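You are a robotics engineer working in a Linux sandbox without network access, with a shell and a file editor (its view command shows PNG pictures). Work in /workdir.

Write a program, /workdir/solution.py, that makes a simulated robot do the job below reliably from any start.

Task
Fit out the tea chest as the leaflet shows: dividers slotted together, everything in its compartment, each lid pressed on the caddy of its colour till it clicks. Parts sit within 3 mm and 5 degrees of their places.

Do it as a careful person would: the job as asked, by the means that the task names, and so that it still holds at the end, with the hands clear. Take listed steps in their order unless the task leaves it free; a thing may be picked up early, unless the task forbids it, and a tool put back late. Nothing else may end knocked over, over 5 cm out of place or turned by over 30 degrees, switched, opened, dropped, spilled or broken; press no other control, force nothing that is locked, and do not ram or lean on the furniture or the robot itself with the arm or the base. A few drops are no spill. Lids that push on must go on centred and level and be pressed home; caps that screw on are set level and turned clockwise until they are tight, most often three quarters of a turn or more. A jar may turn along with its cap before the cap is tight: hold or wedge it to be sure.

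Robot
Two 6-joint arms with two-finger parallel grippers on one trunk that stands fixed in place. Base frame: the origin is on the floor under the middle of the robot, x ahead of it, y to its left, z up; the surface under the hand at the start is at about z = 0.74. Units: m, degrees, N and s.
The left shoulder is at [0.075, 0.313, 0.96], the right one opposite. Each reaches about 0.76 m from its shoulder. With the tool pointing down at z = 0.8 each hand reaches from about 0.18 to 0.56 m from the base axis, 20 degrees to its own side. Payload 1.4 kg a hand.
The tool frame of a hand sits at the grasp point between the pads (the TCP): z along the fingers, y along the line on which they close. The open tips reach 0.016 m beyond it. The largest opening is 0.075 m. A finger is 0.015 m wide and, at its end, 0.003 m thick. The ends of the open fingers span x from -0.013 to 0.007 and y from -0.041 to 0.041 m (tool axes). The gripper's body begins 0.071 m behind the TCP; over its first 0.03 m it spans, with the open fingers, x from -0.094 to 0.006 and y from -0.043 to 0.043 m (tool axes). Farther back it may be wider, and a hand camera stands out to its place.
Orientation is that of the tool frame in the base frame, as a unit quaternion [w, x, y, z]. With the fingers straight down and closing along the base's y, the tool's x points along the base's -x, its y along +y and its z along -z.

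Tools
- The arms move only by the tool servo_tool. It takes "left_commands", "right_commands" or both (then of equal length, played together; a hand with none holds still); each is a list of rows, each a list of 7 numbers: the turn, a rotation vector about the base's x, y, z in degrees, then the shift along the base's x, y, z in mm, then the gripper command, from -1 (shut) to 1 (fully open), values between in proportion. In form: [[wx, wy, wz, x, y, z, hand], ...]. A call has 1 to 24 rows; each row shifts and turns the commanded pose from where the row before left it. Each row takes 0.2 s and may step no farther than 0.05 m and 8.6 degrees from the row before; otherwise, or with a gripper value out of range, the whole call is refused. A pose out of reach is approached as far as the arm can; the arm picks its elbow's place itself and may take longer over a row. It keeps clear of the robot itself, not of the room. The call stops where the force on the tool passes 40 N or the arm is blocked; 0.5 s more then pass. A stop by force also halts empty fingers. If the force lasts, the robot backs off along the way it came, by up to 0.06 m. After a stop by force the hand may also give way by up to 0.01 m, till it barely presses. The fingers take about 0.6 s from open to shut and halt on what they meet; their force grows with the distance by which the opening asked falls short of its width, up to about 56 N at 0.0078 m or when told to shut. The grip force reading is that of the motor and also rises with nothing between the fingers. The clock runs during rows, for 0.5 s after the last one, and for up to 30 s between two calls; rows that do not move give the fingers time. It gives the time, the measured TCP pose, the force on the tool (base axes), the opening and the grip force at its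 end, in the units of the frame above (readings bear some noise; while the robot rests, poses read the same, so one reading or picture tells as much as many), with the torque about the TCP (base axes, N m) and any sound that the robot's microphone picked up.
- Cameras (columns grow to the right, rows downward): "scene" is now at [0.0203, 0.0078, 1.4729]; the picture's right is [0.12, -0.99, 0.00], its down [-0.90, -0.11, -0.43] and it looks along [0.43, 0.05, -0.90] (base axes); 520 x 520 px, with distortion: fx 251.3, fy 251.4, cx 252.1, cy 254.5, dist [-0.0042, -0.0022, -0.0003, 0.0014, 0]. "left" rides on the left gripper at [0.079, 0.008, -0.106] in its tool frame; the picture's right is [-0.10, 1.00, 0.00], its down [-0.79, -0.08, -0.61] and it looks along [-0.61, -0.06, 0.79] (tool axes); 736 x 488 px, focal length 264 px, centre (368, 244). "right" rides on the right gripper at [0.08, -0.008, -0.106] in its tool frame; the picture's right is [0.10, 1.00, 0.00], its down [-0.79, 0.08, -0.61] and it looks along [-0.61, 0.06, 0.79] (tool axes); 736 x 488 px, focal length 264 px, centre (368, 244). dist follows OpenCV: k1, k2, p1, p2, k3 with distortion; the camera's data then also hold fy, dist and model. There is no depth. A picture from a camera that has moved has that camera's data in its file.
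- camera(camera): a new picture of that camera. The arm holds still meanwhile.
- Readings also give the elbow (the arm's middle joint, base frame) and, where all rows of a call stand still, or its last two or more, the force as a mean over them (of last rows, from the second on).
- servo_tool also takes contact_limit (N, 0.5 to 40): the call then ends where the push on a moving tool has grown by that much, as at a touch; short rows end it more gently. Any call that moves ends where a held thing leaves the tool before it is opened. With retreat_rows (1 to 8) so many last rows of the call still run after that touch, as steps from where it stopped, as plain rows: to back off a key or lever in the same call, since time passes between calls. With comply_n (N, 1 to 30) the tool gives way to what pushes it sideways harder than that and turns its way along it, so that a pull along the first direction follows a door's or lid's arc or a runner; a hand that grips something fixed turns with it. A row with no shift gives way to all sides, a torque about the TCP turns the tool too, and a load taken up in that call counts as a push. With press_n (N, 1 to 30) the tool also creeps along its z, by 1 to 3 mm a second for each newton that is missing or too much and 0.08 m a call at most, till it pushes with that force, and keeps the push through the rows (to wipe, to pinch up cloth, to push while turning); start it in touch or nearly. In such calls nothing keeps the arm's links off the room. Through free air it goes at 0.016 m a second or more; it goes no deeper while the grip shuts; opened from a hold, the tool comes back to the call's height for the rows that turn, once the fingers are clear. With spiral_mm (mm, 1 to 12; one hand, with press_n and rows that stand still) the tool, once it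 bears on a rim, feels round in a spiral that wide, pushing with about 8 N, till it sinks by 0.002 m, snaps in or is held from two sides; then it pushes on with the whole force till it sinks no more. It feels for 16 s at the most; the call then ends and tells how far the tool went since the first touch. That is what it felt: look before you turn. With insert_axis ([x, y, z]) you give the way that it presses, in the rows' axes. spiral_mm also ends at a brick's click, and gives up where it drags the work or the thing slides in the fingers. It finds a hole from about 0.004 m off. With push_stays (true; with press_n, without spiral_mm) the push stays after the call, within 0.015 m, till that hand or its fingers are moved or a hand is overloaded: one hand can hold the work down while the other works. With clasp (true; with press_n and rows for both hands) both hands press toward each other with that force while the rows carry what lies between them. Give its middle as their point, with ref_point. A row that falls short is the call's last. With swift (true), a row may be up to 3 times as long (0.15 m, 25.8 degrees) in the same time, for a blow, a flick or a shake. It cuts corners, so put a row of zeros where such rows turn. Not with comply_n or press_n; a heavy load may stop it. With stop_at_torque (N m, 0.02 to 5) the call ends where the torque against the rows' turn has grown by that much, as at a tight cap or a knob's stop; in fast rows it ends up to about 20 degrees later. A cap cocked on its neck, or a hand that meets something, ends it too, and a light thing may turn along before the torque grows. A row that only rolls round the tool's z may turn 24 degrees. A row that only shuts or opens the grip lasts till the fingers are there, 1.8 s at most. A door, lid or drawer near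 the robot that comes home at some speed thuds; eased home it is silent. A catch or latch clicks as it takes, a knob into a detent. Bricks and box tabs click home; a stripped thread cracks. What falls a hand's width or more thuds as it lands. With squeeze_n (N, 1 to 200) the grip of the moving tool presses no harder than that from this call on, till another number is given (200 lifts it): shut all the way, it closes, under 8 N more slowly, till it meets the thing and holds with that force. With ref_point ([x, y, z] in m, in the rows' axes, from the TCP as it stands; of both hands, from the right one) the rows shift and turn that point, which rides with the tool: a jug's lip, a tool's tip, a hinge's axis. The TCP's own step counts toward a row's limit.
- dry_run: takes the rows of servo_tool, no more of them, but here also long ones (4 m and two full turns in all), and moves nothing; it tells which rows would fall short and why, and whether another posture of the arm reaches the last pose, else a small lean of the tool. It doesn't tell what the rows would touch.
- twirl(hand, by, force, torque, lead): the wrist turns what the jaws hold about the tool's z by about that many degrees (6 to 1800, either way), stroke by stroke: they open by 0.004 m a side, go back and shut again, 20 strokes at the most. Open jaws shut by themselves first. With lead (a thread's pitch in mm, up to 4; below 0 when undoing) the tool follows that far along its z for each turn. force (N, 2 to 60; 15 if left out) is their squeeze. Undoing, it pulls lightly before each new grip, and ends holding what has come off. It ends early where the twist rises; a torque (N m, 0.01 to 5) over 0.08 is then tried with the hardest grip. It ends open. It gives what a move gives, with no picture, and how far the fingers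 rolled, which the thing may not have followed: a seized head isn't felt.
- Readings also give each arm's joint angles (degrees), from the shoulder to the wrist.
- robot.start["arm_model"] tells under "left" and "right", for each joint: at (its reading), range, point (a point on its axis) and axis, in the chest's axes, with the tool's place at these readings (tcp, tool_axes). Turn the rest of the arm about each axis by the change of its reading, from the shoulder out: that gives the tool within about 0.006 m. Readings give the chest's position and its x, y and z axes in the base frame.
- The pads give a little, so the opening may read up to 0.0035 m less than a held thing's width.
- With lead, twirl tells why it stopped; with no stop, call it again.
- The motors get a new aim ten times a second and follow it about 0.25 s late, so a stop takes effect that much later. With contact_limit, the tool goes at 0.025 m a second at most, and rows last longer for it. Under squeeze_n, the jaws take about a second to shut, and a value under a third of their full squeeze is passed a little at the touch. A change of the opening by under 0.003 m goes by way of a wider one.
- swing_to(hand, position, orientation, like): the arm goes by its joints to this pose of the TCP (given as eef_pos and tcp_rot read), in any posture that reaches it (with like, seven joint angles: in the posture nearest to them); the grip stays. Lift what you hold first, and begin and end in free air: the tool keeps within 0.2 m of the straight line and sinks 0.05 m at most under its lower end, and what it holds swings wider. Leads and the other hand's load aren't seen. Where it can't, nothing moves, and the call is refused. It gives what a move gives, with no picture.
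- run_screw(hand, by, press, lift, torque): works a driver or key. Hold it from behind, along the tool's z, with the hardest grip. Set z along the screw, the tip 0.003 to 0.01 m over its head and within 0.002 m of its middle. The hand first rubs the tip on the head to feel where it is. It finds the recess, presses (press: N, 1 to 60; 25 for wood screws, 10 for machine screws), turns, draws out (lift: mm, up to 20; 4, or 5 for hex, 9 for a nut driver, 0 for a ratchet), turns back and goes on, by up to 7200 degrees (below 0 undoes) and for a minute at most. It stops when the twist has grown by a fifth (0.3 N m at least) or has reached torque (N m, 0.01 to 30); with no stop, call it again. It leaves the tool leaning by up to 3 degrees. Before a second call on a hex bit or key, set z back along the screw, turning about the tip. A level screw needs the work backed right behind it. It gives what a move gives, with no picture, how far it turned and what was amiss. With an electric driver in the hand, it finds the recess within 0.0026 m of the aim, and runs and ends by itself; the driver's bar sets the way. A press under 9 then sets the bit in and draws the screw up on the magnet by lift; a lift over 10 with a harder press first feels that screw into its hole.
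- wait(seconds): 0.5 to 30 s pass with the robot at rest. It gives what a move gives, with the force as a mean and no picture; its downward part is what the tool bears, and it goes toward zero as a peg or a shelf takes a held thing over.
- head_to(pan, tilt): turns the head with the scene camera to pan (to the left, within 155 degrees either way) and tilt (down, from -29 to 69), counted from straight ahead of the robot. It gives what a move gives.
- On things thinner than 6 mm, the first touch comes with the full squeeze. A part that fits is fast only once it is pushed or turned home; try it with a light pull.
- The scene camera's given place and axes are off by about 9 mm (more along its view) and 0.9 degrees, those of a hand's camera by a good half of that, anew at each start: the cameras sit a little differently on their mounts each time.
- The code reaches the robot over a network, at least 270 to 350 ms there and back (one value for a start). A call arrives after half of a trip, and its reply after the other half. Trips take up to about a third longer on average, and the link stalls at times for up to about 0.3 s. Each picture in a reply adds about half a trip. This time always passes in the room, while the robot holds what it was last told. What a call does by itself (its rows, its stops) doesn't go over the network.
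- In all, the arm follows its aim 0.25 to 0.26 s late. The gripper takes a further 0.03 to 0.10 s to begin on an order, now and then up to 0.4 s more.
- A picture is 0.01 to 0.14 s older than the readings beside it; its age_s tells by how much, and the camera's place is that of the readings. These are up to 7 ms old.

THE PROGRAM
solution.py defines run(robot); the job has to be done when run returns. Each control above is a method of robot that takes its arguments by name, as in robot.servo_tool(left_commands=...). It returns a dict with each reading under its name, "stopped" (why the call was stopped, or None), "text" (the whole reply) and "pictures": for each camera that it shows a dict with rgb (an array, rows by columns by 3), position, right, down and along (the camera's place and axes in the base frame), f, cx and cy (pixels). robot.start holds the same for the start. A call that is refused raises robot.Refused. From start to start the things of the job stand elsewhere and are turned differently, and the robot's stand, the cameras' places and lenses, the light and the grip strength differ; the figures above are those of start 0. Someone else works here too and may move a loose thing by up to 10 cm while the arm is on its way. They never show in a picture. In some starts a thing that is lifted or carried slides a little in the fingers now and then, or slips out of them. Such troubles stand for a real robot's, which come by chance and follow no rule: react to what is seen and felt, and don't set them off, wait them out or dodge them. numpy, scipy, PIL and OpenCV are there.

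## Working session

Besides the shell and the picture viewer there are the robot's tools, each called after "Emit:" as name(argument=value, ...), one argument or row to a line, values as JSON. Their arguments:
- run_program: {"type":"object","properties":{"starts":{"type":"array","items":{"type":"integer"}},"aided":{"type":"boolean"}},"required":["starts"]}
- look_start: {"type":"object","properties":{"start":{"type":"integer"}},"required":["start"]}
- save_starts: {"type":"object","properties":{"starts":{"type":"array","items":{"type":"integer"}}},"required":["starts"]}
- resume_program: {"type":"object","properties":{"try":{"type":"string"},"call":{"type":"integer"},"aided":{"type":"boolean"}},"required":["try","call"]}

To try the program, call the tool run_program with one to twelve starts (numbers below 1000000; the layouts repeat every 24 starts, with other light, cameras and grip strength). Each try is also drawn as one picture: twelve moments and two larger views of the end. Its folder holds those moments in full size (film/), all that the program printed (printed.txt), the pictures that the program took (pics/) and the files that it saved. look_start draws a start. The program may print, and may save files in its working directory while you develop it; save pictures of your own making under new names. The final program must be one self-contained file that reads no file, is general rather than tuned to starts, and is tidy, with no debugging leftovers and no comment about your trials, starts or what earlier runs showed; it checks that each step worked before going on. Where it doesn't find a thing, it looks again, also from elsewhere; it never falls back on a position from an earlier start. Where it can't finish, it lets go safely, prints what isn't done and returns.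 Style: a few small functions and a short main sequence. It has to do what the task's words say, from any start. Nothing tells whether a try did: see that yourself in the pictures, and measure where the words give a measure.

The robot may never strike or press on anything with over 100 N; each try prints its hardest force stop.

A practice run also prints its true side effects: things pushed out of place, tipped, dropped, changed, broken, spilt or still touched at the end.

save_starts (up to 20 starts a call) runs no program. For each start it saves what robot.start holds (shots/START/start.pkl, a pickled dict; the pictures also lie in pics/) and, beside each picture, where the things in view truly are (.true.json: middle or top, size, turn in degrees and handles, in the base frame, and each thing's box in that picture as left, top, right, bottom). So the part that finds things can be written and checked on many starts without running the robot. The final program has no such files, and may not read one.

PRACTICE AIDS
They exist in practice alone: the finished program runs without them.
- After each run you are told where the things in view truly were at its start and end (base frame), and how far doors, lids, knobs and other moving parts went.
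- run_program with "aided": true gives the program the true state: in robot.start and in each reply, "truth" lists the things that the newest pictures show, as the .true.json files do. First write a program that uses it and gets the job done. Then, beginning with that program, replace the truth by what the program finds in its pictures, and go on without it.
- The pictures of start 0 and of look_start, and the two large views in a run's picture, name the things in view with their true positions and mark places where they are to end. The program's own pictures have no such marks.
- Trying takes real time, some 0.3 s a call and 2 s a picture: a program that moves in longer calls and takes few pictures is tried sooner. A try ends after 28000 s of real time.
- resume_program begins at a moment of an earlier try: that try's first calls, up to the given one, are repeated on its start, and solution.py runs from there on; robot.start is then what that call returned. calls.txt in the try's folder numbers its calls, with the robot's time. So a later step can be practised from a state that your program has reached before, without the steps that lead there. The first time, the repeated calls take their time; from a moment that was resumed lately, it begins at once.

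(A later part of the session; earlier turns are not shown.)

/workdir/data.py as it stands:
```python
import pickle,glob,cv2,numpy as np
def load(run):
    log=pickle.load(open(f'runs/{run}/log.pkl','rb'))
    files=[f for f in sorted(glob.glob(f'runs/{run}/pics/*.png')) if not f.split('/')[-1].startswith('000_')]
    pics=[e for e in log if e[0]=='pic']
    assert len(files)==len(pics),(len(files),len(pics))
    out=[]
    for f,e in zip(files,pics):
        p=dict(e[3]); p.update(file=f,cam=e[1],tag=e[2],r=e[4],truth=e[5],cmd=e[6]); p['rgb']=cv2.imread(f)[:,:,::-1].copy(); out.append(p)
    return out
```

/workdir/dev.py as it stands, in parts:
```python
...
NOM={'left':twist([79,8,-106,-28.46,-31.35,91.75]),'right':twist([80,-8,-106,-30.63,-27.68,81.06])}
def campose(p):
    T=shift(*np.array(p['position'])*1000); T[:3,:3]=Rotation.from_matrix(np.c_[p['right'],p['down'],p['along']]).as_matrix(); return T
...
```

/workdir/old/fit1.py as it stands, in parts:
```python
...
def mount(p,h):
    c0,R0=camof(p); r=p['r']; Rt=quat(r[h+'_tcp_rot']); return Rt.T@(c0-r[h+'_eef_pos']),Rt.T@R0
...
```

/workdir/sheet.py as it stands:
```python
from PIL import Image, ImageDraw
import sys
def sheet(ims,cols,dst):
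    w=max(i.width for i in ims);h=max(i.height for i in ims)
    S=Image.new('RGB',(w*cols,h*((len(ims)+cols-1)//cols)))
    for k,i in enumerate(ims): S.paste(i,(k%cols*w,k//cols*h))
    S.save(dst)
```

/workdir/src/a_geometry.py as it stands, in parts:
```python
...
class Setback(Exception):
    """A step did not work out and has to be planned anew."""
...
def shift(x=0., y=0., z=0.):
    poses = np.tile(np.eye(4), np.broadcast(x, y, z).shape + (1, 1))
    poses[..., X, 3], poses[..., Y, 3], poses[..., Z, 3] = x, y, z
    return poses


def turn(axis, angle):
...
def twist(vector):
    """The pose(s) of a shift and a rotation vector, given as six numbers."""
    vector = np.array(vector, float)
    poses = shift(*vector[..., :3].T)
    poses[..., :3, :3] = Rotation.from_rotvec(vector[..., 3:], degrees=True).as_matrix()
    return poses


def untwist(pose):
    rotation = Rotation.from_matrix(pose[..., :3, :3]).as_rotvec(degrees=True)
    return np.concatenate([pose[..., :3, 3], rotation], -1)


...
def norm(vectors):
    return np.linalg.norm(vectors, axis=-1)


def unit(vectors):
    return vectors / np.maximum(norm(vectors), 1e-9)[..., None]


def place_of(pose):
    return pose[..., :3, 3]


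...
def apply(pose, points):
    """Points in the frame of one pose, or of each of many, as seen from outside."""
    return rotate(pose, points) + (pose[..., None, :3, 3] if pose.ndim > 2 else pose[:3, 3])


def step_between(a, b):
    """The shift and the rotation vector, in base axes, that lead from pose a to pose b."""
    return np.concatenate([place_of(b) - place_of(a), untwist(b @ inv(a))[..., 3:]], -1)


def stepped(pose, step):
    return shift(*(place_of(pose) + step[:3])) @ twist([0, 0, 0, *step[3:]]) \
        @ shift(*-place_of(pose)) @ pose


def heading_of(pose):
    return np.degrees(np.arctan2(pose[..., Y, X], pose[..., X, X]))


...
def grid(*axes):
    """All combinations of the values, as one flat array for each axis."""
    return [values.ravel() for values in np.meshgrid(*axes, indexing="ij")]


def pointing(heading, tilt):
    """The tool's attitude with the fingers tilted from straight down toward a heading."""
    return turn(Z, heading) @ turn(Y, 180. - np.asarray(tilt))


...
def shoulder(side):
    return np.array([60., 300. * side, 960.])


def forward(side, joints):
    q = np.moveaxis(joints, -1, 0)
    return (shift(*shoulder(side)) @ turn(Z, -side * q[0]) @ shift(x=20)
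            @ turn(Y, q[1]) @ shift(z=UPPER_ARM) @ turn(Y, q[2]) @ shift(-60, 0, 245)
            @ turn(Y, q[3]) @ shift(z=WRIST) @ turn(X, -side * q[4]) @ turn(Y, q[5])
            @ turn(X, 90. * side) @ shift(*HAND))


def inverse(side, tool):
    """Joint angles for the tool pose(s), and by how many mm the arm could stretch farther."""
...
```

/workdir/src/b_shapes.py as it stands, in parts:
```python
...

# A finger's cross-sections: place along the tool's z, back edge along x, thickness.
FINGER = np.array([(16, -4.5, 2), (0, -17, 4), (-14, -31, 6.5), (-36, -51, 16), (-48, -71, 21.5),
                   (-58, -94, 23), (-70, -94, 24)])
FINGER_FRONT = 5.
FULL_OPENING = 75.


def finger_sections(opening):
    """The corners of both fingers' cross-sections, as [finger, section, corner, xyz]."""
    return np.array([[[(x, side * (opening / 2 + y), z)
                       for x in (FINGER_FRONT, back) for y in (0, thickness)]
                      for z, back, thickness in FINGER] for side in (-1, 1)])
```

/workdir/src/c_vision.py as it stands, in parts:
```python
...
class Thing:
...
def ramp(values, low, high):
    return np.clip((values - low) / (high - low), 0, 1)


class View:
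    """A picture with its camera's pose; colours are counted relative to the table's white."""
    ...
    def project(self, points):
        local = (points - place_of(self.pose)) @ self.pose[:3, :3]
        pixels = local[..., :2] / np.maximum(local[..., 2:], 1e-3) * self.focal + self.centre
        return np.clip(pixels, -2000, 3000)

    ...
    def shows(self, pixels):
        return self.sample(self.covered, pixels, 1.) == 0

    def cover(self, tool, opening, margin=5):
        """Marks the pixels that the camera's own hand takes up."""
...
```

View /workdir/v/a.png

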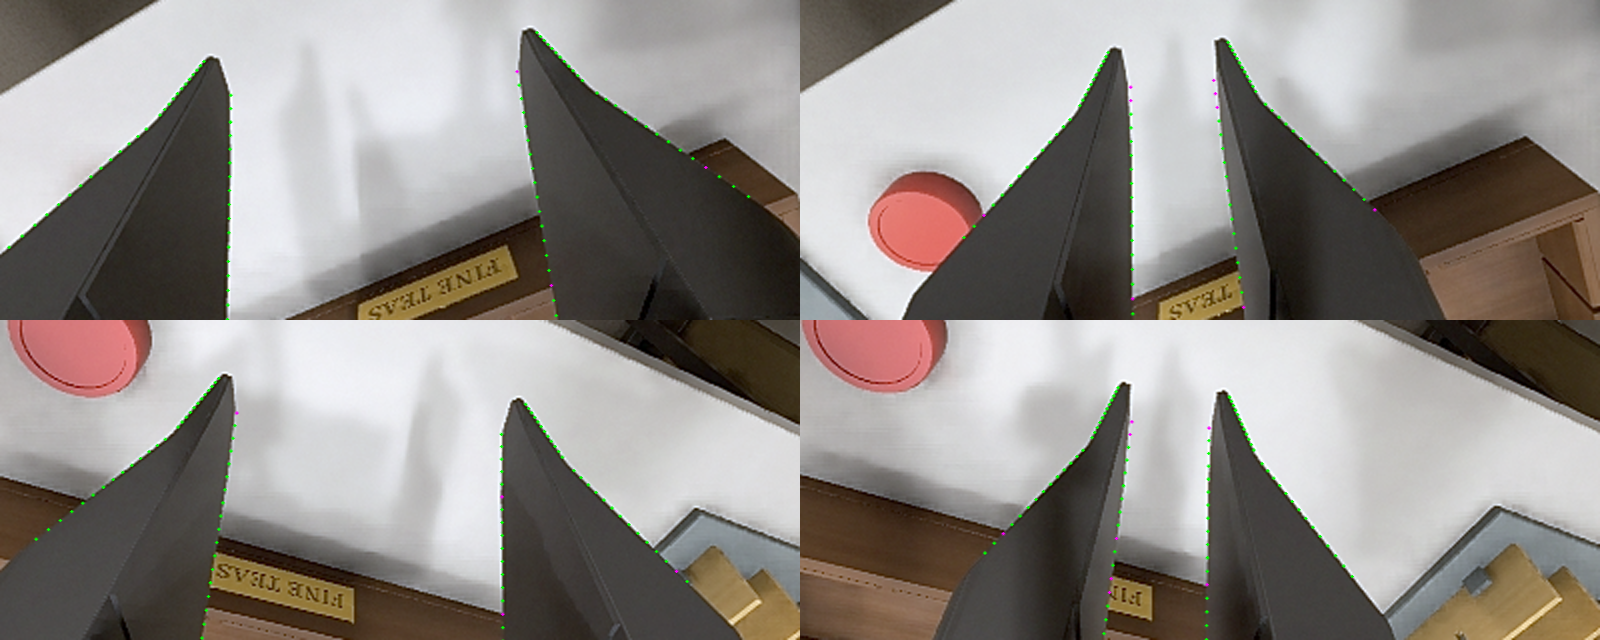

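```bash
cd /workdir; python3 - <<'E'
s=open('src/b_shapes.py').read()
a=s.index("# A finger's cross")
s=s[:a]+'''# A finger's cross-sections: place along the tool's z, back edge along x, thickness.
FINGER = np.array([(16, -3, 2.9), (0, -17, 5.7), (-10.6, -28, 7.6), (-36, -53, 18.3),
                   (-46.5, -71, 22.6), (-58, -94, 23.5), (-70, -94, 24)])
FINGER_FRONT = 6.9
FULL_OPENING = 75.


def finger_sections(opening):
    """The corners of both fingers' cross-sections, as [finger, section, corner, xyz]."""
    return np.array([[[(x, side * (opening / 2 + y), z)
                       for x in (FINGER_FRONT, back) for y in (0, thickness)]
                      for z, back, thickness in FINGER] for side in (-1, 1)])


def finger_edges(opening):
    """The fingers' outlines as their own camera sees them."""
    edges = []
    for side, finger in zip((-1, 1), finger_sections(opening)):
        edges += line(finger[0, 1], finger[2, 1], (0, side, 0), "dark", 2)
        edges += line(finger[2, 1], finger[4, 1], (0, side, 0), "dark")
        edges += line((-14.5, side * opening / 2, 3), (-46, side * (opening / 2 + 2.2), -28),
                      (0, -side, 0), "dark")
    return edges


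def hand_points(opening):
    """Points on the fingers, the gripper's body, the wrist and the camera, in the tool frame."""
    sections = finger_sections(opening)
    tips = [sections[:, 0] + share * (sections[:, 1] - sections[:, 0]) for share in (.3, .6)]
    sections = np.concatenate([np.stack(tips, 1), sections, (sections[:, 2:3] + sections[:, 3:4]) / 2], 1)
    middles = (sections[:, :, :2] + sections[:, :, 2:]) / 2
    body = grid((-94, -44, 7), (-44, 0, 44), (-71, -100))
    wrist = grid((-76, -12), (-32, 32), (-150, -200))
    camera = grid((66, 94), (-22, 22), (-98, -128))
    return np.vstack([sections.reshape(-1, 3), middles.reshape(-1, 3), *map(np.transpose, (body, wrist, camera))])


def hand_solids(tool, opening):
    """Boxes that hold a hand, to tell what it hides and where another hand cannot go."""
    boxes = [((-44, 0, -86), (51, 45, 17)), ((-44, 0, -170), (34, 34, 70)), ((45, 0, -116), (50, 22, 18))]
    for (tip, _, _), (root, back, thickness) in zip(FINGER[:-1], FINGER[1:]):
        boxes += [(((FINGER_FRONT + back) / 2, side * (opening + thickness) / 2, (tip + root) / 2),
                   ((FINGER_FRONT - back) / 2, thickness / 2, (tip - root) / 2)) for side in (-1, 1)]
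    return [(tool @ shift(*at), np.array(half), False) for at, half in boxes]
'''
open('src/b_shapes.py','w').write(s)
E
cat > src/d_arm.py <<'E'


# ---------------------------------------------------------------- arms

TABLE = 740.
CRUISE = TABLE + 92
FRICTION = np.array([.15, .38, .3, .3, .24, .19])
ERROR_SPREAD = np.array([1.5, 4, 4, 5, 4, 4, 1, 1, 1, .4, .4, .4, .3])
PARKED = np.array([-8., -22, 112, 78, 90, -8])


def camera_pose(picture):
    pose = shift(*np.multiply(picture["position"], 1000))
    axes = np.transpose([picture[axis] for axis in ("right", "down", "along")])
    pose[:3, :3] = Rotation.from_matrix(axes).as_matrix()
    return pose


def white_of(rgb):
    pixels = rgb[::4, ::4].reshape(-1, 3).astype(float)
    brightness = pixels.sum(1)
    return np.median(pixels[brightness >= np.percentile(brightness, 85)], 0)


class Arm:
    """One arm. Its methods take and give true poses; joint angles are as they are read."""

    def __init__(self, robot, name, side):
        self.robot, self.name, self.side = robot, name, side
        self.error = np.zeros(len(ERROR_SPREAD))
        self.grip, self.load, self.white = 1., None, None
        self.take_reading(robot.start)
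        self.command, self.drift = self.joints.copy(), np.zeros(6)
        self.given_mount = inv(forward(side, self.joints)) @ camera_pose(robot.start["pictures"][name])
        self.mount = self.given_mount

    def take_reading(self, reply):
        w, x, y, z = reply[f"{self.name}_tcp_rot"]
        pose = shift(*np.multiply(reply[f"{self.name}_eef_pos"], 1000))
        pose[:3, :3] = Rotation.from_quat([x, y, z, w]).as_matrix()
        self.joints = inverse(self.side, pose)[0]
        self.opening = reply[f"{self.name}_grip_width"] * 1000
        self.force = np.array(reply[f"{self.name}_force"])
        self.reply = reply

    @staticmethod
    def joint_errors(joints, error):
        """By how much the joints truly differ from their readings: offsets, and sag."""
        out = np.sin(np.radians(np.cumsum(joints[..., 1:4], -1) - [0, ELBOW_BEND, 0]))
        sag = out @ [[0, .64, 0, 0, 0, 0], [0, .41, .77, 0, 0, 0], [0, .14, .27, .15, 0, 0]]
        return error[:6] + sag * (1 + error[12])

    def tool_at(self, joints, error=None):
        error = self.error if error is None else error
        return forward(self.side, joints + self.joint_errors(joints, error)) @ twist(error[6:12])

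    @property
    def tool(self):
        return self.tool_at(self.joints)

    def joints_for(self, tool):
        """The joint readings for the pose(s), and the margin left to the arm's limits."""
        true, slack = inverse(self.side, tool @ inv(twist(self.error[6:12])))
        joints = true - self.joint_errors(true - self.joint_errors(true, self.error), self.error)
        room = np.minimum(joints - LOWEST, HIGHEST - joints).min(-1) - 3
        return joints, np.minimum(np.minimum(room, slack - 2), joints[..., 2] - ELBOW_BEND - 6)

    def reaches(self, tool):
        return self.joints_for(tool)[1] > 0

    def drawn_in(self, tool):
        """The pose, drawn toward the shoulder as far as it takes to reach it."""
        inward = unit((shoulder(self.side) - place_of(tool)) * [1, 1, 0])
        poses = shift(*np.outer(inward, np.arange(0, 150, 2))) @ tool
        return poses[np.argmax(self.reaches(poses))]

    def points(self):
        """Points on the hand and on what it holds, in the tool frame."""
        points = hand_points(self.opening)
        if self.load:
            thing, hold = self.load
            corners = np.transpose(grid((-.5, 0, .5), (-.5, .5), (0, 1))) * thing.size
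            points = np.vstack([points, apply(hold, corners)])
        return points

    def bottom(self, tool):
        return apply(tool, self.points())[..., Z].min(-1)

    def play(self, path, **options):
        """Commands a list of joint angles, a row for each. Returns why it stopped, if it did."""
        path = np.vstack([self.command, *path])
        poses = forward(self.side, path)
        rows = [[*map(float, step[3:]), *map(float, step[:3]), self.grip]
                for step in step_between(poses[:-1], poses[1:])]
        for first in range(0, len(rows), 24):
            reply = self.robot.servo_tool(**{f"{self.name}_commands": rows[first:first + 24]}, **options)
            self.take_reading(reply)
            if reply["stopped"]:
                self.command = self.joints.copy()
                return reply["stopped"]
        for move in np.diff(path, axis=0):
            self.drift = np.clip(self.drift + move, -FRICTION, FRICTION)
        self.command = path[-1]
        return None

    def swing(self, start, end, pace=38.):
        """Rows that lead by the joints from start to end."""
        for count in itertools.count(1):
            path = np.linspace(start, end, count + 1)
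            poses = forward(self.side, path)
            steps = step_between(poses[:-1], poses[1:])
            if norm(steps[:, :3]).max() <= pace and norm(steps[:, 3:]).max() <= 8:
                return list(path[1:])

    def line(self, start, goal, pace):
        """Rows that lead straight from the joint angles at start to the goal pose."""
        pose = self.tool_at(start)
        step = step_between(pose, goal)
        count = int(max(norm(step[:3]) / pace, norm(step[3:]) / min(6, pace / 2))) + 1
        path = [start]
        for k in range(1, count + 1):
            path += self.swing(path[-1], self.joints_for(self.drawn_in(stepped(pose, step * k / count)))[0])
        return path[1:]

    def raised(self, tool, height):
        return self.drawn_in(shift(z=max(0, height - self.bottom(tool))) @ tool)

    def route(self, goal):
        """Rows that lead up, over all that stands on the table, and down to the goal."""
        for height in CRUISE + np.arange(0, 120, 15):
            up, over = (self.raised(pose, height) for pose in (self.tool_at(self.command), goal))
            across = self.swing(self.joints_for(up)[0], self.joints_for(over)[0])
            if self.bottom(self.tool_at(np.array(across))).min() > CRUISE - 4:
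                break
        rise = self.line(self.command, up, 25)
        rise += rise[-1:] * (len(rise) > 1)
        descent = self.line(across[-1], goal, 20)
        return rise + across + across[-1:] * (len(descent) > 1) + descent

    def move(self, path):
        """Plays a path through free air and notes where the robot's own aim has ended up."""
        stopped = self.play(path)
        if stopped:
            raise Setback(f"the {self.name} arm was stopped: {stopped}")

    def travel(self, goal):
        self.move(self.route(goal))

    def slide(self, goal, pace=12.):
        self.move(self.line(self.command, goal, pace))

    def park(self):
        if abs(self.joints - PARKED).max() > 3:
            self.travel(self.tool_at(PARKED))

    def set_grip(self, opening):
        self.grip = float(np.clip(2 * opening / FULL_OPENING - 1, -1, 1))

    def look(self):
        picture = self.robot.camera(camera=self.name)["pictures"][self.name]
        self.joints = inverse(self.side, camera_pose(picture) @ inv(self.given_mount))[0]
        if self.white is None:
            self.white = white_of(picture["rgb"])
        view = View(picture, self.tool @ self.mount, self.white)
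        view.cover(self.tool, self.opening)
        view.arm, view.joints = self, self.joints
        return view
E
cat > src/e_survey.py <<'E'


# ---------------------------------------------------------------- getting to know the place

def find_chest(robot):
    """The chest, roughly, as the scene camera sees it."""
    picture = robot.camera(camera="scene")["pictures"]["scene"]
    view = View(picture, camera_pose(picture), white_of(picture["rgb"]))
    chest = Thing("chest", "brown")
    fits = [Fit(view, chest.edges, start, start, (60, 60, 8, 1, 1, 5))
            for start in shift(*grid((430, 570), (-150, 0, 150)), TABLE)]
    best = max(fits, key=lambda fit: fit.quality)
    LOG('scene chest', untwist(best.pose), best.quality)
    if best.quality < .4:
        raise Setback("the chest is not to be seen")
    chest.pose = shift(*best.pose[:2, 3], TABLE) @ turn(Z, heading_of(best.pose))
    return chest


def vantages(arm, chest, lowest=CRUISE + 10):
    """Many tool poses that the arm reaches, well above the table and short of the leaflet."""
    random = np.random.default_rng(1)
    bearing, out, height, aim, tilt, roll = random.uniform(
        (-75, 200, lowest + 15, -100, -20, -15), (40, 600, 1030, 100, 50, 15), (6000, 6)).T
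    tools = (shift(*shoulder(arm.side)[:2], height) @ turn(Z, arm.side * bearing) @ shift(x=out)
             @ pointing(aim, tilt) @ turn(X, roll))
    tools = tools[arm.joints_for(tools)[1] > 6]
    points = apply(tools, hand_points(FULL_OPENING)[::3])
    middle = place_of(chest.pose)
    return tools[(points[..., Z].min(1) > lowest) & (points[..., X].min(1) > 150)
                 & (points[..., X].max(1) < middle[X] + 130)
                 & (abs(points[..., Y] - middle[Y]).max(1) < 530)
                 & ((points[..., Y] * arm.side).min(1) > -150)]


def in_sight(arm, tools, points, margin=15):
    """For each tool pose, which points the open hand's camera would show."""
    picture = arm.robot.start["pictures"][arm.name]
    view = View(picture, np.eye(4), 1.)
    view.cover(inv(arm.mount), FULL_OPENING, 2 * margin)
    view.covered[:margin] = view.covered[:, :margin] = view.covered[:, -margin:] = 1
    return view.shows(view.project(apply(inv(tools @ arm.mount), points)))


def find_fingers(arm, view):
    """Sets the camera's place on the hand by the look of the fingers."""
    view.covered[:] = 0
    view.maps.clear()
    start = view.pose @ inv(arm.given_mount)
    fit = Fit(view, lambda eye: finger_edges(arm.opening), start, view.pose, (5, 5, 6, .4, .4, .4))
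    LOG('fingers', arm.name, fit.offset, fit.support)
    return fit.support, inv(fit.pose) @ view.pose


def adjust(arms, chest, sightings):
    """Finds the arms' errors and the chest's pose that best explain where it was seen."""
    size = len(ERROR_SPREAD)
    first = np.array([*chest.pose[:2, 3], heading_of(chest.pose)])

    def unpack(values):
        x, y, heading = first + values[-3:]
        return values[:-3].reshape(-1, size), shift(x, y, TABLE) @ turn(Z, heading)

    def misses(values):
        errors, pose = unpack(values)
        result = [(errors / ERROR_SPREAD).ravel(), values[-3:] / [30, 30, 5]]
        for arm, error in zip(arms, errors):
            if sightings[arm]:
                joints, seen = map(np.array, zip(*sightings[arm]))
                miss = untwist(inv(arm.tool_at(joints, error)) @ pose @ inv(arm.mount @ seen))
                miss = miss / [1.5, 1.5, 1.5, .3, .3, .3]
                result.append((miss / (1 + (miss / 3) ** 2) ** .25).ravel())
        return np.concatenate(result)

    solution = least_squares(misses, np.concatenate([arm.error for arm in arms] + [np.zeros(3)]))
    errors, chest.pose = unpack(solution.x)
    for arm, error in zip(arms, errors):
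        arm.error = error
    return np.sqrt(np.mean(solution.fun[2 * size + 3:] ** 2))


def calibrate(arms, chest):
    """Shows each hand's camera the chest from several postures. Returns the pictures."""
    sightings, views = {arm: [] for arm in arms}, []
    corners = np.transpose(grid((-65, 0, 65), (-149, -75, 0, 75, 149), (0, 45)))
    for arm in arms:
        visited, mounts = [], []
        while len(sightings[arm]) < 6 and len(visited) < 10:
            tools = vantages(arm, chest, CRUISE + (10 if len(sightings[arm]) > 1 else 40))
            shown = in_sight(arm, tools, apply(chest.pose, corners), 25).mean(1)
            distance = norm(place_of(tools @ arm.mount) - place_of(chest.pose))
            joints = arm.joints_for(tools)[0]
            novelty = np.min([norm((joints - other) * [2, 2, 2, 1.5, 1, .5])
                              for other in visited or [joints]], 0)
            choice = np.argmax(np.minimum(novelty, 110) + 500 * shown - np.maximum(distance, 300) * .8)
            visited.append(joints[choice])
            arm.travel(tools[choice])
            view = arm.look()
            mounts.append(find_fingers(arm, view))
            arm.mount = max(mounts, key=lambda mount: mount[0])[1]
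            view.pose = arm.tool @ arm.mount
            view.cover(arm.tool, arm.opening)
            view.maps.clear()
            turns = 4.5 if len(sightings[arm]) < 2 else 2
            fit = Fit(view, chest.edges, chest.pose, view.pose, (12, 12, 12, turns, turns, turns))
            fit = Fit(view, chest.edges, fit.pose, fit.pose, (6, 6, 10, 3, 3, 3))
            views.append(view)
            if fit.quality > .7 and fit.shown > .6:
                sightings[arm].append((arm.joints, inv(view.pose) @ fit.pose))
                misfit = adjust(arms, chest, sightings)
                LOG('calib', arm.name, shown[choice], distance[choice], fit.quality, fit.shown, 'misfit', misfit)
        LOG('error', arm.name, arm.error, place_of(arm.mount) - place_of(arm.given_mount), untwist(chest.pose))
        if len(sightings[arm]) < 4:
            raise Setback(f"the {arm.name} camera does not make out the chest")
        arm.park()
    for view in views:
        view.pose = view.arm.tool_at(view.joints) @ view.arm.mount
    return views


def survey(arms, chest, spots, views=()):
    """Takes pictures until each of the spots has been seen twice from near by."""
    def coverage(arm, tools):
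        rays = place_of(tools @ arm.mount)[:, None] - spots
        return in_sight(arm, tools, spots) * ramp(norm(rays), 520, 340) * ramp(unit(rays)[..., Z], .4, .65)

    views = list(views)
    wanted = np.full(len(spots), 1.7)
    for view in views:
        wanted -= coverage(view.arm, view.arm.tool_at(view.joints[None]))[0]
    for arm in arms:
        own = (spots[:, Y] - chest.pose[Y, 3] / 2) * arm.side > 0
        if not own.any():
            continue
        tools = vantages(arm, chest)
        offered = coverage(arm, tools) * own
        for _ in range(6):
            gain = np.minimum(offered, np.maximum(wanted, 0)).sum(1) - norm(arm.joints_for(tools)[0] - arm.joints) * 2e-4 * own.sum()
            choice = np.argmax(gain)
            LOG('survey', arm.name, gain[choice], np.maximum(wanted, 0)[own].sum())
            if gain[choice] < .015 * own.sum():
                break
            arm.travel(tools[choice])
            views.append(arm.look())
            wanted -= coverage(arm, tools[choice:choice + 1])[0]
            offered[norm(place_of(tools) - place_of(tools[choice])) < 50] = 0
        arm.park()
    return views


def table_spots(chest):
    x, y = grid(np.arange(-215, 300, 35), np.arange(-525, 526, 35))
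    spots = np.stack([x, y, np.full(len(x), 30)], 1)
    return spots[(x < 200) | (abs(y) > 190)] + place_of(chest.pose)
E
cat > zdev.py <<'E'


import pickle, time, traceback
_out = open('out.txt', 'w'); _clock = [0, 0, 0]
np.set_printoptions(precision=2, suppress=True, linewidth=200)
def LOG(*a):
    print('[%d p%d t%d]' % tuple(_clock), *['%.2f' % x if isinstance(x, float) else x for x in a], file=_out, flush=True)
class Recorder:
    def __init__(s, robot):
        s._r = robot; s.start = robot.start; s.Refused = robot.Refused; s.f = open('log.pkl', 'wb'); s.put('start', {}, robot.start)
    def put(s, name, kw, r):
        r = dict(r)
        if r.get('pictures'): r['pictures'] = {c: {k: v for k, v in p.items() if k != 'rgb' or name == 'start'} for c, p in r['pictures'].items()}
        pickle.dump((name, kw, r), s.f); s.f.flush()
    def __getattr__(s, name):
        def call(**kw):
            r = getattr(s._r, name)(**kw); _clock[0] += 1; _clock[1] += name == 'camera'; _clock[2] = r.get('clock', _clock[2]); s.put(name, kw, r)
            if name != 'camera':
                extra = [l for l in r['text'].split('\n') if not l.startswith(('clock', 'left_', 'right_', 'chest ', 'head ', 'left joints', 'right joints'))]
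                if extra: LOG('TEXT', *extra)
            return r
        return call
_run = run
def run(robot):
    t, c = time.time(), time.process_time()
    try: _run(Recorder(robot))
    except Exception: LOG(traceback.format_exc()); print(traceback.format_exc()[-300:])
    LOG('real', time.time() - t, 'cpu', time.process_time() - c)
E
cat > mk.sh <<'E'
# usage: sh mk.sh [main file]
cat src/[a-y]_*.py ${1:-src/z_main.py} zdev.py > solution.py; python3 -m py_compile solution.py
E
cat > m1.py <<'E'


def run(robot):
    arms = [Arm(robot, "left", 1), Arm(robot, "right", -1)]
    for arm in arms:
        arm.park()
    chest = find_chest(robot)
    views = calibrate(arms, chest)
    views = survey(arms, chest, table_spots(chest), views)
    robot.camera(camera='scene')
E
sed -i 's/^exec(/def LOG(*a): print(*["%.2f"%x if isinstance(x,float) else x for x in a]) if VERB[0] else 0\nVERB=[1]\nexec(/' dev.py
cat > t1.py <<'E'
from dev import *
class Fake:
    def __init__(s,n): s.start=pickle.load(open(f'shots/{n}/start.pkl','rb'))
    def camera(s,camera): return s.start
for n in (0,9,22,4):
    r=Fake(n); t=time.time(); ch=find_chest(r); arm=Arm(r,'left',1); print(time.time()-t); V=vantages(arm,ch); print(len(V),time.time()-t, in_sight(arm,V,table_spots(ch)).mean(),time.time()-t, len(arm.route(V[0])),time.time()-t,untwist(arm.tool_at(PARKED)),untwist(arm.given_mount))
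E
python3 t1.py; sh mk.sh m1.py
```

```text
scene chest [520.16  28.46 756.31   0.12  -0.5   -0.54] 0.97
0.5740013122558594
2173 0.603783369064331 0.36459345332447035 0.8289668560028076 10 0.8431298732757568 [ 228.38  329.85 1016.65   -0.    169.11    2.26] [  78.46    7.25 -105.56  -28.44  -31.39   91.68]
scene chest [514.22  42.29 750.72   0.64  -0.02  -0.65] 0.98
0.5916557312011719
2210 0.6142816543579102 0.37120726495726497 0.7255923748016357 10 0.7389209270477295 [ 228.38  329.85 1016.65   -0.    169.11    2.26] [  80.51    7.85 -105.88  -28.48  -31.26   91.8 ]
scene chest [500.87 132.32 725.1   -0.18   0.77   0.08] 0.97
0.5300219058990479
2351 0.5488641262054443 0.3668956866266522 0.6405477523803711 11 0.6523933410644531 [ 228.38  329.85 1016.65   -0.    169.11    2.26] [  80.29    8.22 -105.87  -28.52  -31.37   91.74]
scene chest [516.35 -62.59 754.31   0.35  -0.73   0.17] 0.97
0.4886918067932129
1763 0.5073268413543701 0.3774881305014601 0.5752913951873779 8 0.5878036022186279 [ 228.38  329.85 1016.65   -0.    169.11    2.26] [  79.5     8.69 -105.66  -28.51  -31.3    91.71]
```

```bash
cd /workdir; cat > t1.py <<'E'
from dev import *
for h,s in(('left',1),('right',-1)):
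    A=[];B=[];C=[];D=[]
    for n in range(24):
        r=pickle.load(open(f'shots/{n}/start.pkl','rb')); w,x,y,z=r[h+'_tcp_rot']; T=shift(*np.multiply(r[h+'_eef_pos'],1000)); T[:3,:3]=Rotation.from_quat([x,y,z,w]).as_matrix()
        q=np.delete(r[h+'_joint angles'],2); F=forward(s,q); K=campose(r['pictures'][h])
        A.append(untwist(inv(T)@K)); B.append(untwist(inv(F)@K)); C.append(untwist(inv(F)@T)); D.append(inverse(s,K@inv(NOM[h]))[0]-q)
    for M in(A,B,C,D): print(np.mean(M,0),np.std(M,0))
print(r['pictures']['left']['position'],r['pictures']['left']['right'])
P=load('006_start0'); Q=[p for p in P if p['tag']=='finger'][:5]
for p in Q: print(inverse(1,campose(p)@inv(NOM['left']))[0],p['r']['left_joint angles'],p['r']['left_eef_pos'])
E
python3 t1.py
```

```text
[  79.49    7.9  -105.83  -28.43  -31.4    91.77] [0.6  0.55 0.16 0.08 0.08 0.07]
[  79.42    7.87 -105.86  -28.46  -31.39   91.79] [0.58 0.54 0.19 0.07 0.07 0.08]
[-0.1  -0.   -0.04 -0.03 -0.01  0.02] [0.18 0.24 0.17 0.06 0.06 0.06]
[ 0.06 -0.09  0.13 -0.07 -0.    0.01] [0.12 0.13 0.14 0.05 0.06 0.12]
[  79.55   -7.88 -105.76  -30.57  -27.74   81.1 ] [0.72 0.66 0.23 0.06 0.07 0.06]
[  79.67   -7.87 -105.74  -30.56  -27.75   81.12] [0.71 0.68 0.35 0.07 0.09 0.07]
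[ 0.12 -0.02  0.03  0.    0.    0.02] [0.19 0.18 0.23 0.06 0.06 0.06]
[ 0.01  0.07 -0.01 -0.06  0.06  0.09] [0.12 0.17 0.28 0.13 0.06 0.13]
[0.18 0.47 1.07] [0.1  1.   0.01]
[35.12 48.58 69.58 71.08 87.5  15.08] [35.1, 48.5, 0.0, 69.7, 71.0, 87.6, 15.1] [0.3612, 0.0653, 0.8423]
[35.14 48.76 69.46 71.17 87.45 15.05] [35.1, 48.6, 0.0, 69.7, 71.1, 87.5, 15.0] [0.3609, 0.0653, 0.8419]
[35.12 48.81 69.29 71.28 87.43 15.04] [35.1, 48.6, 0.0, 69.5, 71.2, 87.5, 15.0] [0.3612, 0.0652, 0.8422]
[35.08 48.82 69.27 71.29 87.43 15.02] [35.1, 48.6, 0.0, 69.5, 71.2, 87.5, 15.0] [0.3614, 0.0654, 0.8422]
[35.12 48.81 69.45 71.14 87.42 15.06] [35.1, 48.6, 0.0, 69.7, 71.1, 87.5, 15.1] [0.3611, 0.0654, 0.8415]
```

Emit:
run_program(
  starts=[25,29,39,41,43,32],
  aided=true,
)

```text
start 25: the program ran to its end; ended at 119 s after 56 calls; force stops 0; side effects: none; picture: runs/008_start25/film.png
truly, at the start (base frame, m): long divider middle [0.488, 0.146, 0.767], turned 0.0 degrees; short divider middle [0.408, 0.188, 0.767], turned 0.0 degrees; short divider middle [0.408, 0.238, 0.767], turned 0.0 degrees; short divider middle [0.408, 0.288, 0.767], turned 0.0 degrees; short divider middle [0.408, 0.338, 0.767], turned 0.0 degrees; green tea caddy middle [0.547, -0.567, 0.77], turned 164.0 degrees; yellow tea caddy middle [0.518, -0.466, 0.778], turned 47.0 degrees; red tea caddy middle [0.722, -0.531, 0.77], turned -148.0 degrees; blue tea caddy middle [0.607, -0.457, 0.778], turned 170.0 degrees; purple tea caddy middle [0.528, -0.339, 0.778], turned -90.0 degrees; honey jar middle [0.655, 0.443, 0.769], turned 116.0 degrees; creamer jar middle [0.306, 0.244, 0.769], turned -64.0 degrees; pink sugar carton middle [0.391, 0.463, 0.769], turned -150.0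 degrees; creamer jar middle [0.491, 0.431, 0.769], turned 82.0 degrees; honey jar middle [0.705, 0.34, 0.761], turned -81.0 degrees; green caddy lid middle [0.428, -0.517, 0.754], turned -39.0 degrees
truly, at the end (base frame, m): long divider middle [0.488, 0.146, 0.767], turned 0.0 degrees; short divider middle [0.408, 0.188, 0.767], turned 0.0 degrees; short divider middle [0.408, 0.238, 0.767], turned 0.0 degrees; short divider middle [0.408, 0.288, 0.767], turned 0.0 degrees; short divider middle [0.408, 0.338, 0.767], turned 0.0 degrees; green tea caddy middle [0.547, -0.567, 0.77], turned 164.0 degrees; yellow tea caddy middle [0.518, -0.466, 0.778], turned 47.0 degrees; red tea caddy middle [0.722, -0.531, 0.77], turned -148.0 degrees; blue tea caddy middle [0.607, -0.457, 0.778], turned 170.0 degrees; purple tea caddy middle [0.528, -0.339, 0.778], turned -90.0 degrees; honey jar middle [0.655, 0.443, 0.769], turned 116.0 degrees; creamer jar middle [0.306, 0.244, 0.769], turned -64.0 degrees; pink sugar carton middle [0.391, 0.463, 0.769], turned -150.0 degrees; creamer jar middle [0.491, 0.431, 0.769], turned 82.0 degrees; honey jar middle [0.705, 0.34, 0.761], turned -81.0 degrees; green caddy lid middle [0.428, -0.517, 0.754], turned -39.0 degrees

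start 29: the program ran to its end; ended at 111 s after 56 calls; force stops 0; side effects: none; picture: runs/008_start29/film.png
truly, at the start (base frame, m): long divider middle [0.488, 0.346, 0.767], turned 0.0 degrees; short divider middle [0.408, 0.388, 0.767], turned 0.0 degrees; short divider middle [0.408, 0.438, 0.767], turned 0.0 degrees; short divider middle [0.408, 0.488, 0.767], turned 0.0 degrees; short divider middle [0.408, 0.538, 0.767], turned 0.0 degrees; green tea caddy middle [0.597, -0.282, 0.778], turned 75.0 degrees; yellow tea caddy middle [0.617, -0.388, 0.77], turned -6.0 degrees; red tea caddy middle [0.724, -0.317, 0.77], turned -52.0 degrees; blue tea caddy middle [0.787, -0.172, 0.77], turned -126.0 degrees; purple tea caddy middle [0.368, 0.172, 0.77], turned 99.0 degrees; honey jar middle [0.51, 0.491, 0.777], turned -24.0 degrees; creamer jar middle [0.625, 0.489, 0.777], turned -67.0 degrees; pink sugar carton middle [0.641, 0.623, 0.769], turned 132.0 degrees; creamer jar middle [0.488, 0.627, 0.769], turned -9.0 degrees; honey jar middle [0.561, 0.629, 0.761], turned -1.0 degrees; green caddy lid middle [0.476, -0.301, 0.756], turned -33.0 degrees
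truly, at the end (base frame, m): long divider middle [0.488, 0.346, 0.767], turned 0.0 degrees; short divider middle [0.408, 0.388, 0.767], turned 0.0 degrees; short divider middle [0.408, 0.438, 0.767], turned 0.0 degrees; short divider middle [0.408, 0.488, 0.767], turned 0.0 degrees; short divider middle [0.408, 0.538, 0.767], turned 0.0 degrees; green tea caddy middle [0.597, -0.282, 0.778], turned 75.0 degrees; yellow tea caddy middle [0.617, -0.388, 0.77], turned -6.0 degrees; red tea caddy middle [0.724, -0.317, 0.77], turned -52.0 degrees; blue tea caddy middle [0.787, -0.172, 0.77], turned -126.0 degrees; purple tea caddy middle [0.368, 0.172, 0.77], turned 99.0 degrees; honey jar middle [0.51, 0.491, 0.777], turned -24.0 degrees; creamer jar middle [0.625, 0.489, 0.777], turned -67.0 degrees; pink sugar carton middle [0.641, 0.623, 0.769], turned 132.0 degrees; green caddy lid middle [0.476, -0.301, 0.756], turned -33.0 degrees; yellow caddy lid middle [0.366, -0.294, 0.756], turned 97.0 degrees; red caddy lid middle [0.335, 0.096, 0.748], turned -70.0 degrees

start 39: the program ran to its end; ended at 117 s after 56 calls; force stops 0; side effects: none; picture: runs/008_start39/film.png
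truly, at the start (base frame, m): long divider middle [0.488, 0.096, 0.767], turned 0.0 degrees; short divider middle [0.408, 0.138, 0.767], turned 0.0 degrees; short divider middle [0.408, 0.188, 0.767], turned 0.0 degrees; short divider middle [0.408, 0.238, 0.767], turned 0.0 degrees; short divider middle [0.408, 0.288, 0.767], turned 0.0 degrees; green tea caddy middle [0.6, -0.432, 0.778], turned -90.0 degrees; yellow tea caddy middle [0.521, -0.61, 0.77], turned 87.0 degrees; red tea caddy middle [0.611, -0.552, 0.778], turned 124.0 degrees; blue tea caddy middle [0.525, -0.513, 0.778], turned 121.0 degrees; purple tea caddy middle [0.775, -0.535, 0.77], turned -116.0 degrees; honey jar middle [0.718, 0.272, 0.769], turned -174.0 degrees; creamer jar middle [0.629, 0.383, 0.761], turned 178.0 degrees; pink sugar carton middle [0.455, 0.379, 0.769], turned 88.0 degrees; creamer jar middle [0.384, 0.414, 0.769], turned 176.0 degrees; honey jar middle [0.309, 0.308, 0.772], turned -2.0 degrees; green caddy lid middle [0.4, -0.573, 0.753], turned -167.0 degrees
truly, at the end (base frame, m): long divider middle [0.488, 0.096, 0.767], turned 0.0 degrees; short divider middle [0.408, 0.138, 0.767], turned 0.0 degrees; short divider middle [0.408, 0.188, 0.767], turned 0.0 degrees; short divider middle [0.408, 0.238, 0.767], turned 0.0 degrees; short divider middle [0.408, 0.288, 0.767], turned 0.0 degrees; green tea caddy middle [0.6, -0.432, 0.778], turned -90.0 degrees; yellow tea caddy middle [0.521, -0.61, 0.77], turned 87.0 degrees; red tea caddy middle [0.611, -0.552, 0.778], turned 124.0 degrees; blue tea caddy middle [0.525, -0.513, 0.778], turned 121.0 degrees; purple tea caddy middle [0.775, -0.535, 0.77], turned -116.0 degrees; honey jar middle [0.718,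 0.272, 0.769], turned -174.0 degrees; creamer jar middle [0.629, 0.383, 0.761], turned 178.0 degrees; pink sugar carton middle [0.455, 0.379, 0.769], turned 88.0 degrees; creamer jar middle [0.384, 0.414, 0.769], turned 176.0 degrees; honey jar middle [0.309, 0.308, 0.772], turned -2.0 degrees; green caddy lid middle [0.4, -0.573, 0.753], turned -167.0 degrees

start 41: the program ran to its end; ended at 116 s after 56 calls; force stops 0; side effects: none; picture: runs/008_start41/film.png
truly, at the start (base frame, m): long divider middle [0.488, 0.146, 0.767], turned 0.0 degrees; short divider middle [0.408, 0.188, 0.767], turned 0.0 degrees; short divider middle [0.408, 0.238, 0.767], turned 0.0 degrees; short divider middle [0.408, 0.288, 0.767], turned 0.0 degrees; short divider middle [0.408, 0.338, 0.767], turned 0.0 degrees; green tea caddy middle [0.607, -0.617, 0.77], turned -6.0 degrees; yellow tea caddy middle [0.543, -0.497, 0.778], turned 172.0 degrees; red tea caddy middle [0.614, -0.547, 0.763], turned -179.0 degrees; blue tea caddy middle [0.62, -0.42, 0.778], turned 24.0 degrees; purple tea caddy middle [0.523, -0.432, 0.778], turned -8.0 degrees; honey jar middle [0.562, 0.343, 0.777], turned -156.0 degrees; creamer jar middle [0.691, 0.254, 0.769], turned -169.0 degrees; pink sugar carton middle [0.715, 0.36, 0.769], turned -130.0 degrees; creamer jar middle [0.517, 0.469, 0.769], turned -74.0 degrees; honey jar middle [0.609, 0.447, 0.769], turned -28.0 degrees; green caddy lid middle [0.452, -0.498, 0.756], turned -176.0 degrees
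truly, at the end (base frame, m): long divider middle [0.488, 0.146, 0.767], turned 0.0 degrees; short divider middle [0.408, 0.188, 0.767], turned 0.0 degrees; short divider middle [0.408, 0.238, 0.767], turned 0.0 degrees; short divider middle [0.408, 0.288, 0.767], turned 0.0 degrees; short divider middle [0.408, 0.338, 0.767], turned 0.0 degrees; green tea caddy middle [0.607, -0.617, 0.77], turned -6.0 degrees; yellow tea caddy middle [0.543, -0.497, 0.778], turned 172.0 degrees; red tea caddy middle [0.614, -0.547, 0.763], turned -179.0 degrees; blue tea caddy middle [0.62, -0.42, 0.778], turned 24.0 degrees; purple tea caddy middle [0.523, -0.432, 0.778], turned -8.0 degrees; honey jar middle [0.562, 0.343, 0.777], turned -156.0 degrees; creamer jar middle [0.691, 0.254, 0.769], turned -169.0 degrees; pink sugar carton middle [0.715, 0.36, 0.769], turned -130.0 degrees; creamer jar middle [0.517, 0.469, 0.769], turned -74.0 degrees; honey jar middle [0.609, 0.447, 0.769], turned -28.0 degrees; green caddy lid middle [0.452, -0.498, 0.756], turned -176.0 degrees

start 43: the program ran to its end; ended at 113 s after 56 calls; force stops 0; side effects: none; picture: runs/008_start43/film.png
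truly, at the start (base frame, m): long divider middle [0.538, 0.096, 0.767], turned 0.0 degrees; short divider middle [0.458, 0.138, 0.767], turned 0.0 degrees; short divider middle [0.458, 0.188, 0.767], turned 0.0 degrees; short divider middle [0.458, 0.238, 0.767], turned 0.0 degrees; short divider middle [0.458, 0.288, 0.767], turned 0.0 degrees; green tea caddy middle [0.414, -0.577, 0.774], turned 22.0 degrees; yellow tea caddy middle [0.706, -0.607, 0.77], turned -57.0 degrees; blue tea caddy middle [0.52, -0.641, 0.77], turned -16.0 degrees; purple tea caddy middle [0.368, -0.46, 0.775], turned 79.0 degrees; honey jar middle [0.671, 0.285, 0.777], turned 96.0 degrees; creamer jar middle [0.732, 0.183, 0.769], turned -160.0 degrees; pink sugar carton middle [0.568, 0.201, 0.777], turned -20.0 degrees; creamer jar middle [0.54, 0.398, 0.769], turned 168.0 degrees; honey jar middle [0.728, 0.391, 0.769], turned 114.0 degrees; green caddy lid middle [0.511, -0.54, 0.756], turned 22.0 degrees; yellow caddy lid middle [0.419, -0.196, 0.748], turned -11.0 degrees
truly, at the end (base frame, m): long divider middle [0.538, 0.096, 0.767], turned 0.0 degrees; short divider middle [0.458, 0.138, 0.767], turned 0.0 degrees; short divider middle [0.458, 0.188, 0.767], turned 0.0 degrees; short divider middle [0.458, 0.238, 0.767], turned 0.0 degrees; short divider middle [0.458, 0.288, 0.767], turned 0.0 degrees; green tea caddy middle [0.414, -0.577, 0.774], turned 22.0 degrees; yellow tea caddy middle [0.706, -0.607, 0.77], turned -57.0 degrees; red tea caddy middle [0.797, -0.386, 0.77], turned 7.0 degrees; blue tea caddy middle [0.52, -0.641, 0.77], turned -16.0 degrees; purple tea caddy middle [0.368, -0.46, 0.775], turned 79.0 degrees; honey jar middle [0.671, 0.285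, 0.777], turned 96.0 degrees; creamer jar middle [0.732, 0.183, 0.769], turned -160.0 degrees; pink sugar carton middle [0.568, 0.201, 0.777], turned -20.0 degrees; creamer jar middle [0.54, 0.398, 0.769], turned 168.0 degrees; honey jar middle [0.728, 0.391, 0.769], turned 114.0 degrees; green caddy lid middle [0.511, -0.54, 0.756], turned 22.0 degrees

start 32: the program ran to its end; ended at 123 s after 56 calls; force stops 0; side effects: none; picture: runs/008_start32/film.png
truly, at the start (base frame, m): long divider middle [0.488, 0.096, 0.767], turned 0.0 degrees; short divider middle [0.408, 0.138, 0.767], turned 0.0 degrees; short divider middle [0.408, 0.188, 0.767], turned 0.0 degrees; short divider middle [0.408, 0.238, 0.767], turned 0.0 degrees; short divider middle [0.408, 0.288, 0.767], turned 0.0 degrees; green tea caddy middle [0.505, -0.491, 0.778], turned 92.0 degrees; yellow tea caddy middle [0.804, -0.436, 0.77], turned 28.0 degrees; red tea caddy middle [0.468, -0.602, 0.77], turned -23.0 degrees; blue tea caddy middle [0.679, -0.513, 0.77], turned 98.0 degrees; purple tea caddy middle [0.606, -0.538, 0.778], turned 24.0 degrees; honey jar middle [0.662, -0.143, 0.769], turned -97.0 degrees; creamer jar middle [0.606, 0.364, 0.769], turned 170.0 degrees; pink sugar carton middle [0.684, 0.373, 0.769], turned 150.0 degrees; creamer jar middle [0.485, 0.364, 0.769], turned -86.0 degrees; honey jar middle [0.302, 0.179, 0.769], turned -179.0 degrees; green caddy lid middle [0.59, -0.65, 0.748], turned -169.0 degrees
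truly, at the end (base frame, m): long divider middle [0.488, 0.096, 0.767], turned 0.0 degrees; short divider middle [0.408, 0.138, 0.767], turned 0.0 degrees; short divider middle [0.408, 0.188, 0.767], turned 0.0 degrees; short divider middle [0.408, 0.238, 0.767], turned 0.0 degrees; short divider middle [0.408, 0.288, 0.767], turned 0.0 degrees; green tea caddy middle [0.505, -0.491, 0.778], turned 92.0 degrees; yellow tea caddy middle [0.804, -0.436, 0.77], turned 28.0 degrees; red tea caddy middle [0.468, -0.602, 0.77], turned -23.0 degrees; blue tea caddy middle [0.679, -0.513, 0.77], turned 98.0 degrees; purple tea caddy middle [0.606, -0.538, 0.778], turned 24.0 degrees; honey jar middle [0.662, -0.143, 0.769], turned -97.0 degrees; creamer jar middle [0.606, 0.364, 0.769], turned 170.0 degrees; pink sugar carton middle [0.684, 0.373, 0.769], turned 150.0 degrees; creamer jar middle [0.485, 0.364, 0.769], turned -86.0 degrees; honey jar middle [0.302, 0.179, 0.769], turned -179.0 degrees; green caddy lid middle [0.59, -0.65, 0.748], turned -169.0 degrees
```

```bash
cd /workdir; cat runs/008_start25/out.txt | cut -c1-200; for s in 29 39 41 43 32; do grep -E "error|real|TEXT" runs/008_start$s/out.txt | cut -c1-220; grep calib runs/008_start$s/out.txt | tail -1; done
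```

```text
[3 p1 t4] scene chest [514.04 -67.77 738.26  -0.25   0.34  -0.19] 0.97
[5 p2 t10] fingers left [ 2.05  5.07 -4.27  0.27 -0.17 -0.03] 0.96
[5 p2 t10] calib left 1.00 315.22 0.84 1.00 misfit 0.02
[7 p3 t13] fingers left [ 2.07  4.93 -4.2   0.21 -0.16 -0.  ] 0.99
[7 p3 t13] calib left 0.97 293.62 0.89 1.00 misfit 0.28
[9 p4 t19] fingers left [ 1.37  4.54 -3.83  0.09  0.1  -0.  ] 0.97
[9 p4 t19] calib left 0.93 327.42 0.93 0.93 misfit 0.60
[11 p5 t25] fingers left [ 2.01  5.03 -4.19  0.27 -0.15 -0.01] 1.00
[11 p5 t25] calib left 1.00 387.73 0.90 1.00 misfit 0.60
[13 p6 t29] fingers left [ 1.98  4.94 -4.13  0.23 -0.13 -0.  ] 0.97
[13 p6 t29] calib left 0.90 321.03 0.92 0.98 misfit 0.60
[15 p7 t34] fingers left [ 1.87  5.07 -4.18  0.29 -0.1  -0.04] 0.96
[15 p7 t34] calib left 1.00 281.21 0.89 1.00 misfit 0.59
[15 p7 t34] error left [ 0.   -0.6   0.26  2.73  0.08 -1.11  0.16  0.29  0.09 -0.16 -0.1  -0.03 -0.09] [ 1.58 -1.86  6.41] [498.96 -66.66 740.     0.     0.     0.23]
[18 p8 t44] fingers right [ 2.66  8.18  7.69  0.03 -0.08 -0.26] 0.96
[18 p8 t44] calib right 1.00 318.86 0.89 1.00 misfit 0.55
[20 p9 t48] fingers right [ 3.75  8.31  7.37  0.07 -0.53 -0.2 ] 0.97
[20 p9 t48] calib right 1.00 333.73 0.93 1.00 misfit 0.53
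[22 p10 t52] fingers right [ 3.    8.05  7.08 -0.13 -0.22 -0.25] 0.95
[22 p10 t52] calib right 1.00 356.08 0.91 1.00 misfit 0.57
[24 p11 t57] fingers right [ 3.19  8.14  7.15 -0.08 -0.3  -0.24] 0.96
[24 p11 t57] calib right 0.90 271.52 0.89 0.93 misfit 0.56
[26 p12 t62] fingers right [ 3.34  7.98  7.78 -0.04 -0.36 -0.23] 0.97
[26 p12 t62] calib right 1.00 351.32 0.87 1.00 misfit 0.54
[28 p13 t66] fingers right [ 3.66  8.24  7.28  0.   -0.47 -0.16] 0.96
[28 p13 t66] calib right 0.97 285.11 0.86 1.00 misfit 0.52
[28 p13 t66] error right [ 1.22 -0.97 -0.35  1.46  1.29 -1.82  0.22  0.27 -0.16  0.13 -0.33 -0.05 -0.15] [10.64 -4.87 -0.7 ] [503.6  -61.78 740.     0.     0.     0.97]
[29 p13 t72] survey left 92.73 252.37
[31 p14 t76] survey left 61.62 155.09
[33 p15 t78] survey left 29.36 92.50
[35 p16 t81] survey left 18.19 60.18
[37 p17 t84] survey left 14.50 40.55
[39 p18 t87] survey left 8.45 23.80
[42 p19 t94] survey right 93.43 268.03
[44 p20 t98] survey right 64.13 169.54
[46 p21 t101] survey right 38.93 102.92
[48 p22 t105] survey right 23.61 60.73
[50 p23 t108] survey right 10.51 34.55
[52 p24 t111] survey right 8.61 22.97
[56 p26 t118] real 176.23 cpu 14.06
[15 p7 t30] error left [ 0.01 -0.74  0.05  2.61  0.65  4.42 -0.02 -0.14  0.03 -0.16 -0.35 -0.03 -0.21] [-3.29 -1.76  0.33] [500.58 130.91 740.     0.     0.    -0.17]
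[28 p13 t57] error right [ 0.53 -1.1   0.01  2.04  1.37  2.81  0.4   0.28 -0.2   0.19 -0.21 -0.01 -0.2 ] [-0.75 -0.92 -2.05] [501.98 133.92 740.     0.     0.     0.31]
[56 p26 t110] real 169.55 cpu 13.72
[28 p13 t57] calib right 0.87 288.72 0.86 0.76 misfit 0.57
[15 p7 t33] error left [-0.04 -0.79  0.31  3.97  0.47 -0.15 -0.19 -0.88  0.62  0.04 -0.22  0.11 -0.15] [ 3.04  2.44 -2.62] [ 494.55 -116.14  740.      0.      0.     -0.13]
[28 p13 t62] error right [ 0.24 -0.54 -0.03  2.63 -0.39  3.68  0.57 -0.13 -0.26  0.03 -0.45  0.05 -0.28] [ 1.63  3.89 -2.97] [ 498.41 -112.11  740.      0.      0.      0.39]
[56 p26 t116] real 161.26 cpu 13.05
[28 p13 t62] calib right 0.87 300.49 0.88 0.91 misfit 0.64
[15 p7 t33] error left [-0.01 -0.93  0.09  1.27 -1.16 -3.42  0.43 -0.33 -0.43 -0.12 -0.42  0.08 -0.15] [-2.76 -1.35  5.47] [502.74 -68.85 740.     0.     0.    -0.57]
[28 p13 t62] error right [ 1.31 -0.77 -0.54 -0.    1.33 -2.37  0.18  0.83 -0.34  0.27 -0.25 -0.13 -0.14] [ 3.95  0.71 -0.39] [509.84 -62.47 740.     0.     0.     0.64]
[56 p26 t115] real 164.94 cpu 13.52
[28 p13 t62] calib right 0.97 326.01 0.91 1.00 misfit 0.53
[15 p7 t31] error left [ 0.01 -1.26 -0.41 -2.38  4.04  1.56 -0.17 -0.35  0.35 -0.13 -0.05  0.03 -0.05] [-3.02  4.31 10.82] [ 582.24 -103.9   740.      0.      0.      1.3 ]
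[28 p13 t59] error right [-2.22 -0.64  0.19  4.16  1.33  1.46  0.43 -0.44  0.58  0.   -0.14  0.07 -0.25] [2.58 5.78 0.32] [ 550.95 -140.08  740.      0.      0.     -2.81]
[56 p26 t112] real 175.13 cpu 13.63
[28 p13 t59] calib right 0.97 304.49 0.88 0.98 misfit 0.44
[15 p7 t35] error left [-0.03 -1.21  0.35  1.64  0.51  0.17 -0.14 -0.62 -0.36  0.2  -0.3   0.08 -0.08] [-5.93 -2.31  8.03] [ 502.47 -117.77  740.      0.      0.     -0.22]
[28 p13 t64] error right [ 0.42 -1.22  0.2   0.53 -0.02  0.21  0.25  0.13 -0.46  0.22 -0.3  -0.01 -0.14] [ 5.43 -5.28 -1.45] [ 506.66 -113.57  740.      0.      0.      0.35]
[56 p26 t122] real 175.44 cpu 13.13
[28 p13 t64] calib right 0.93 301.74 0.85 0.98 misfit 0.65
```

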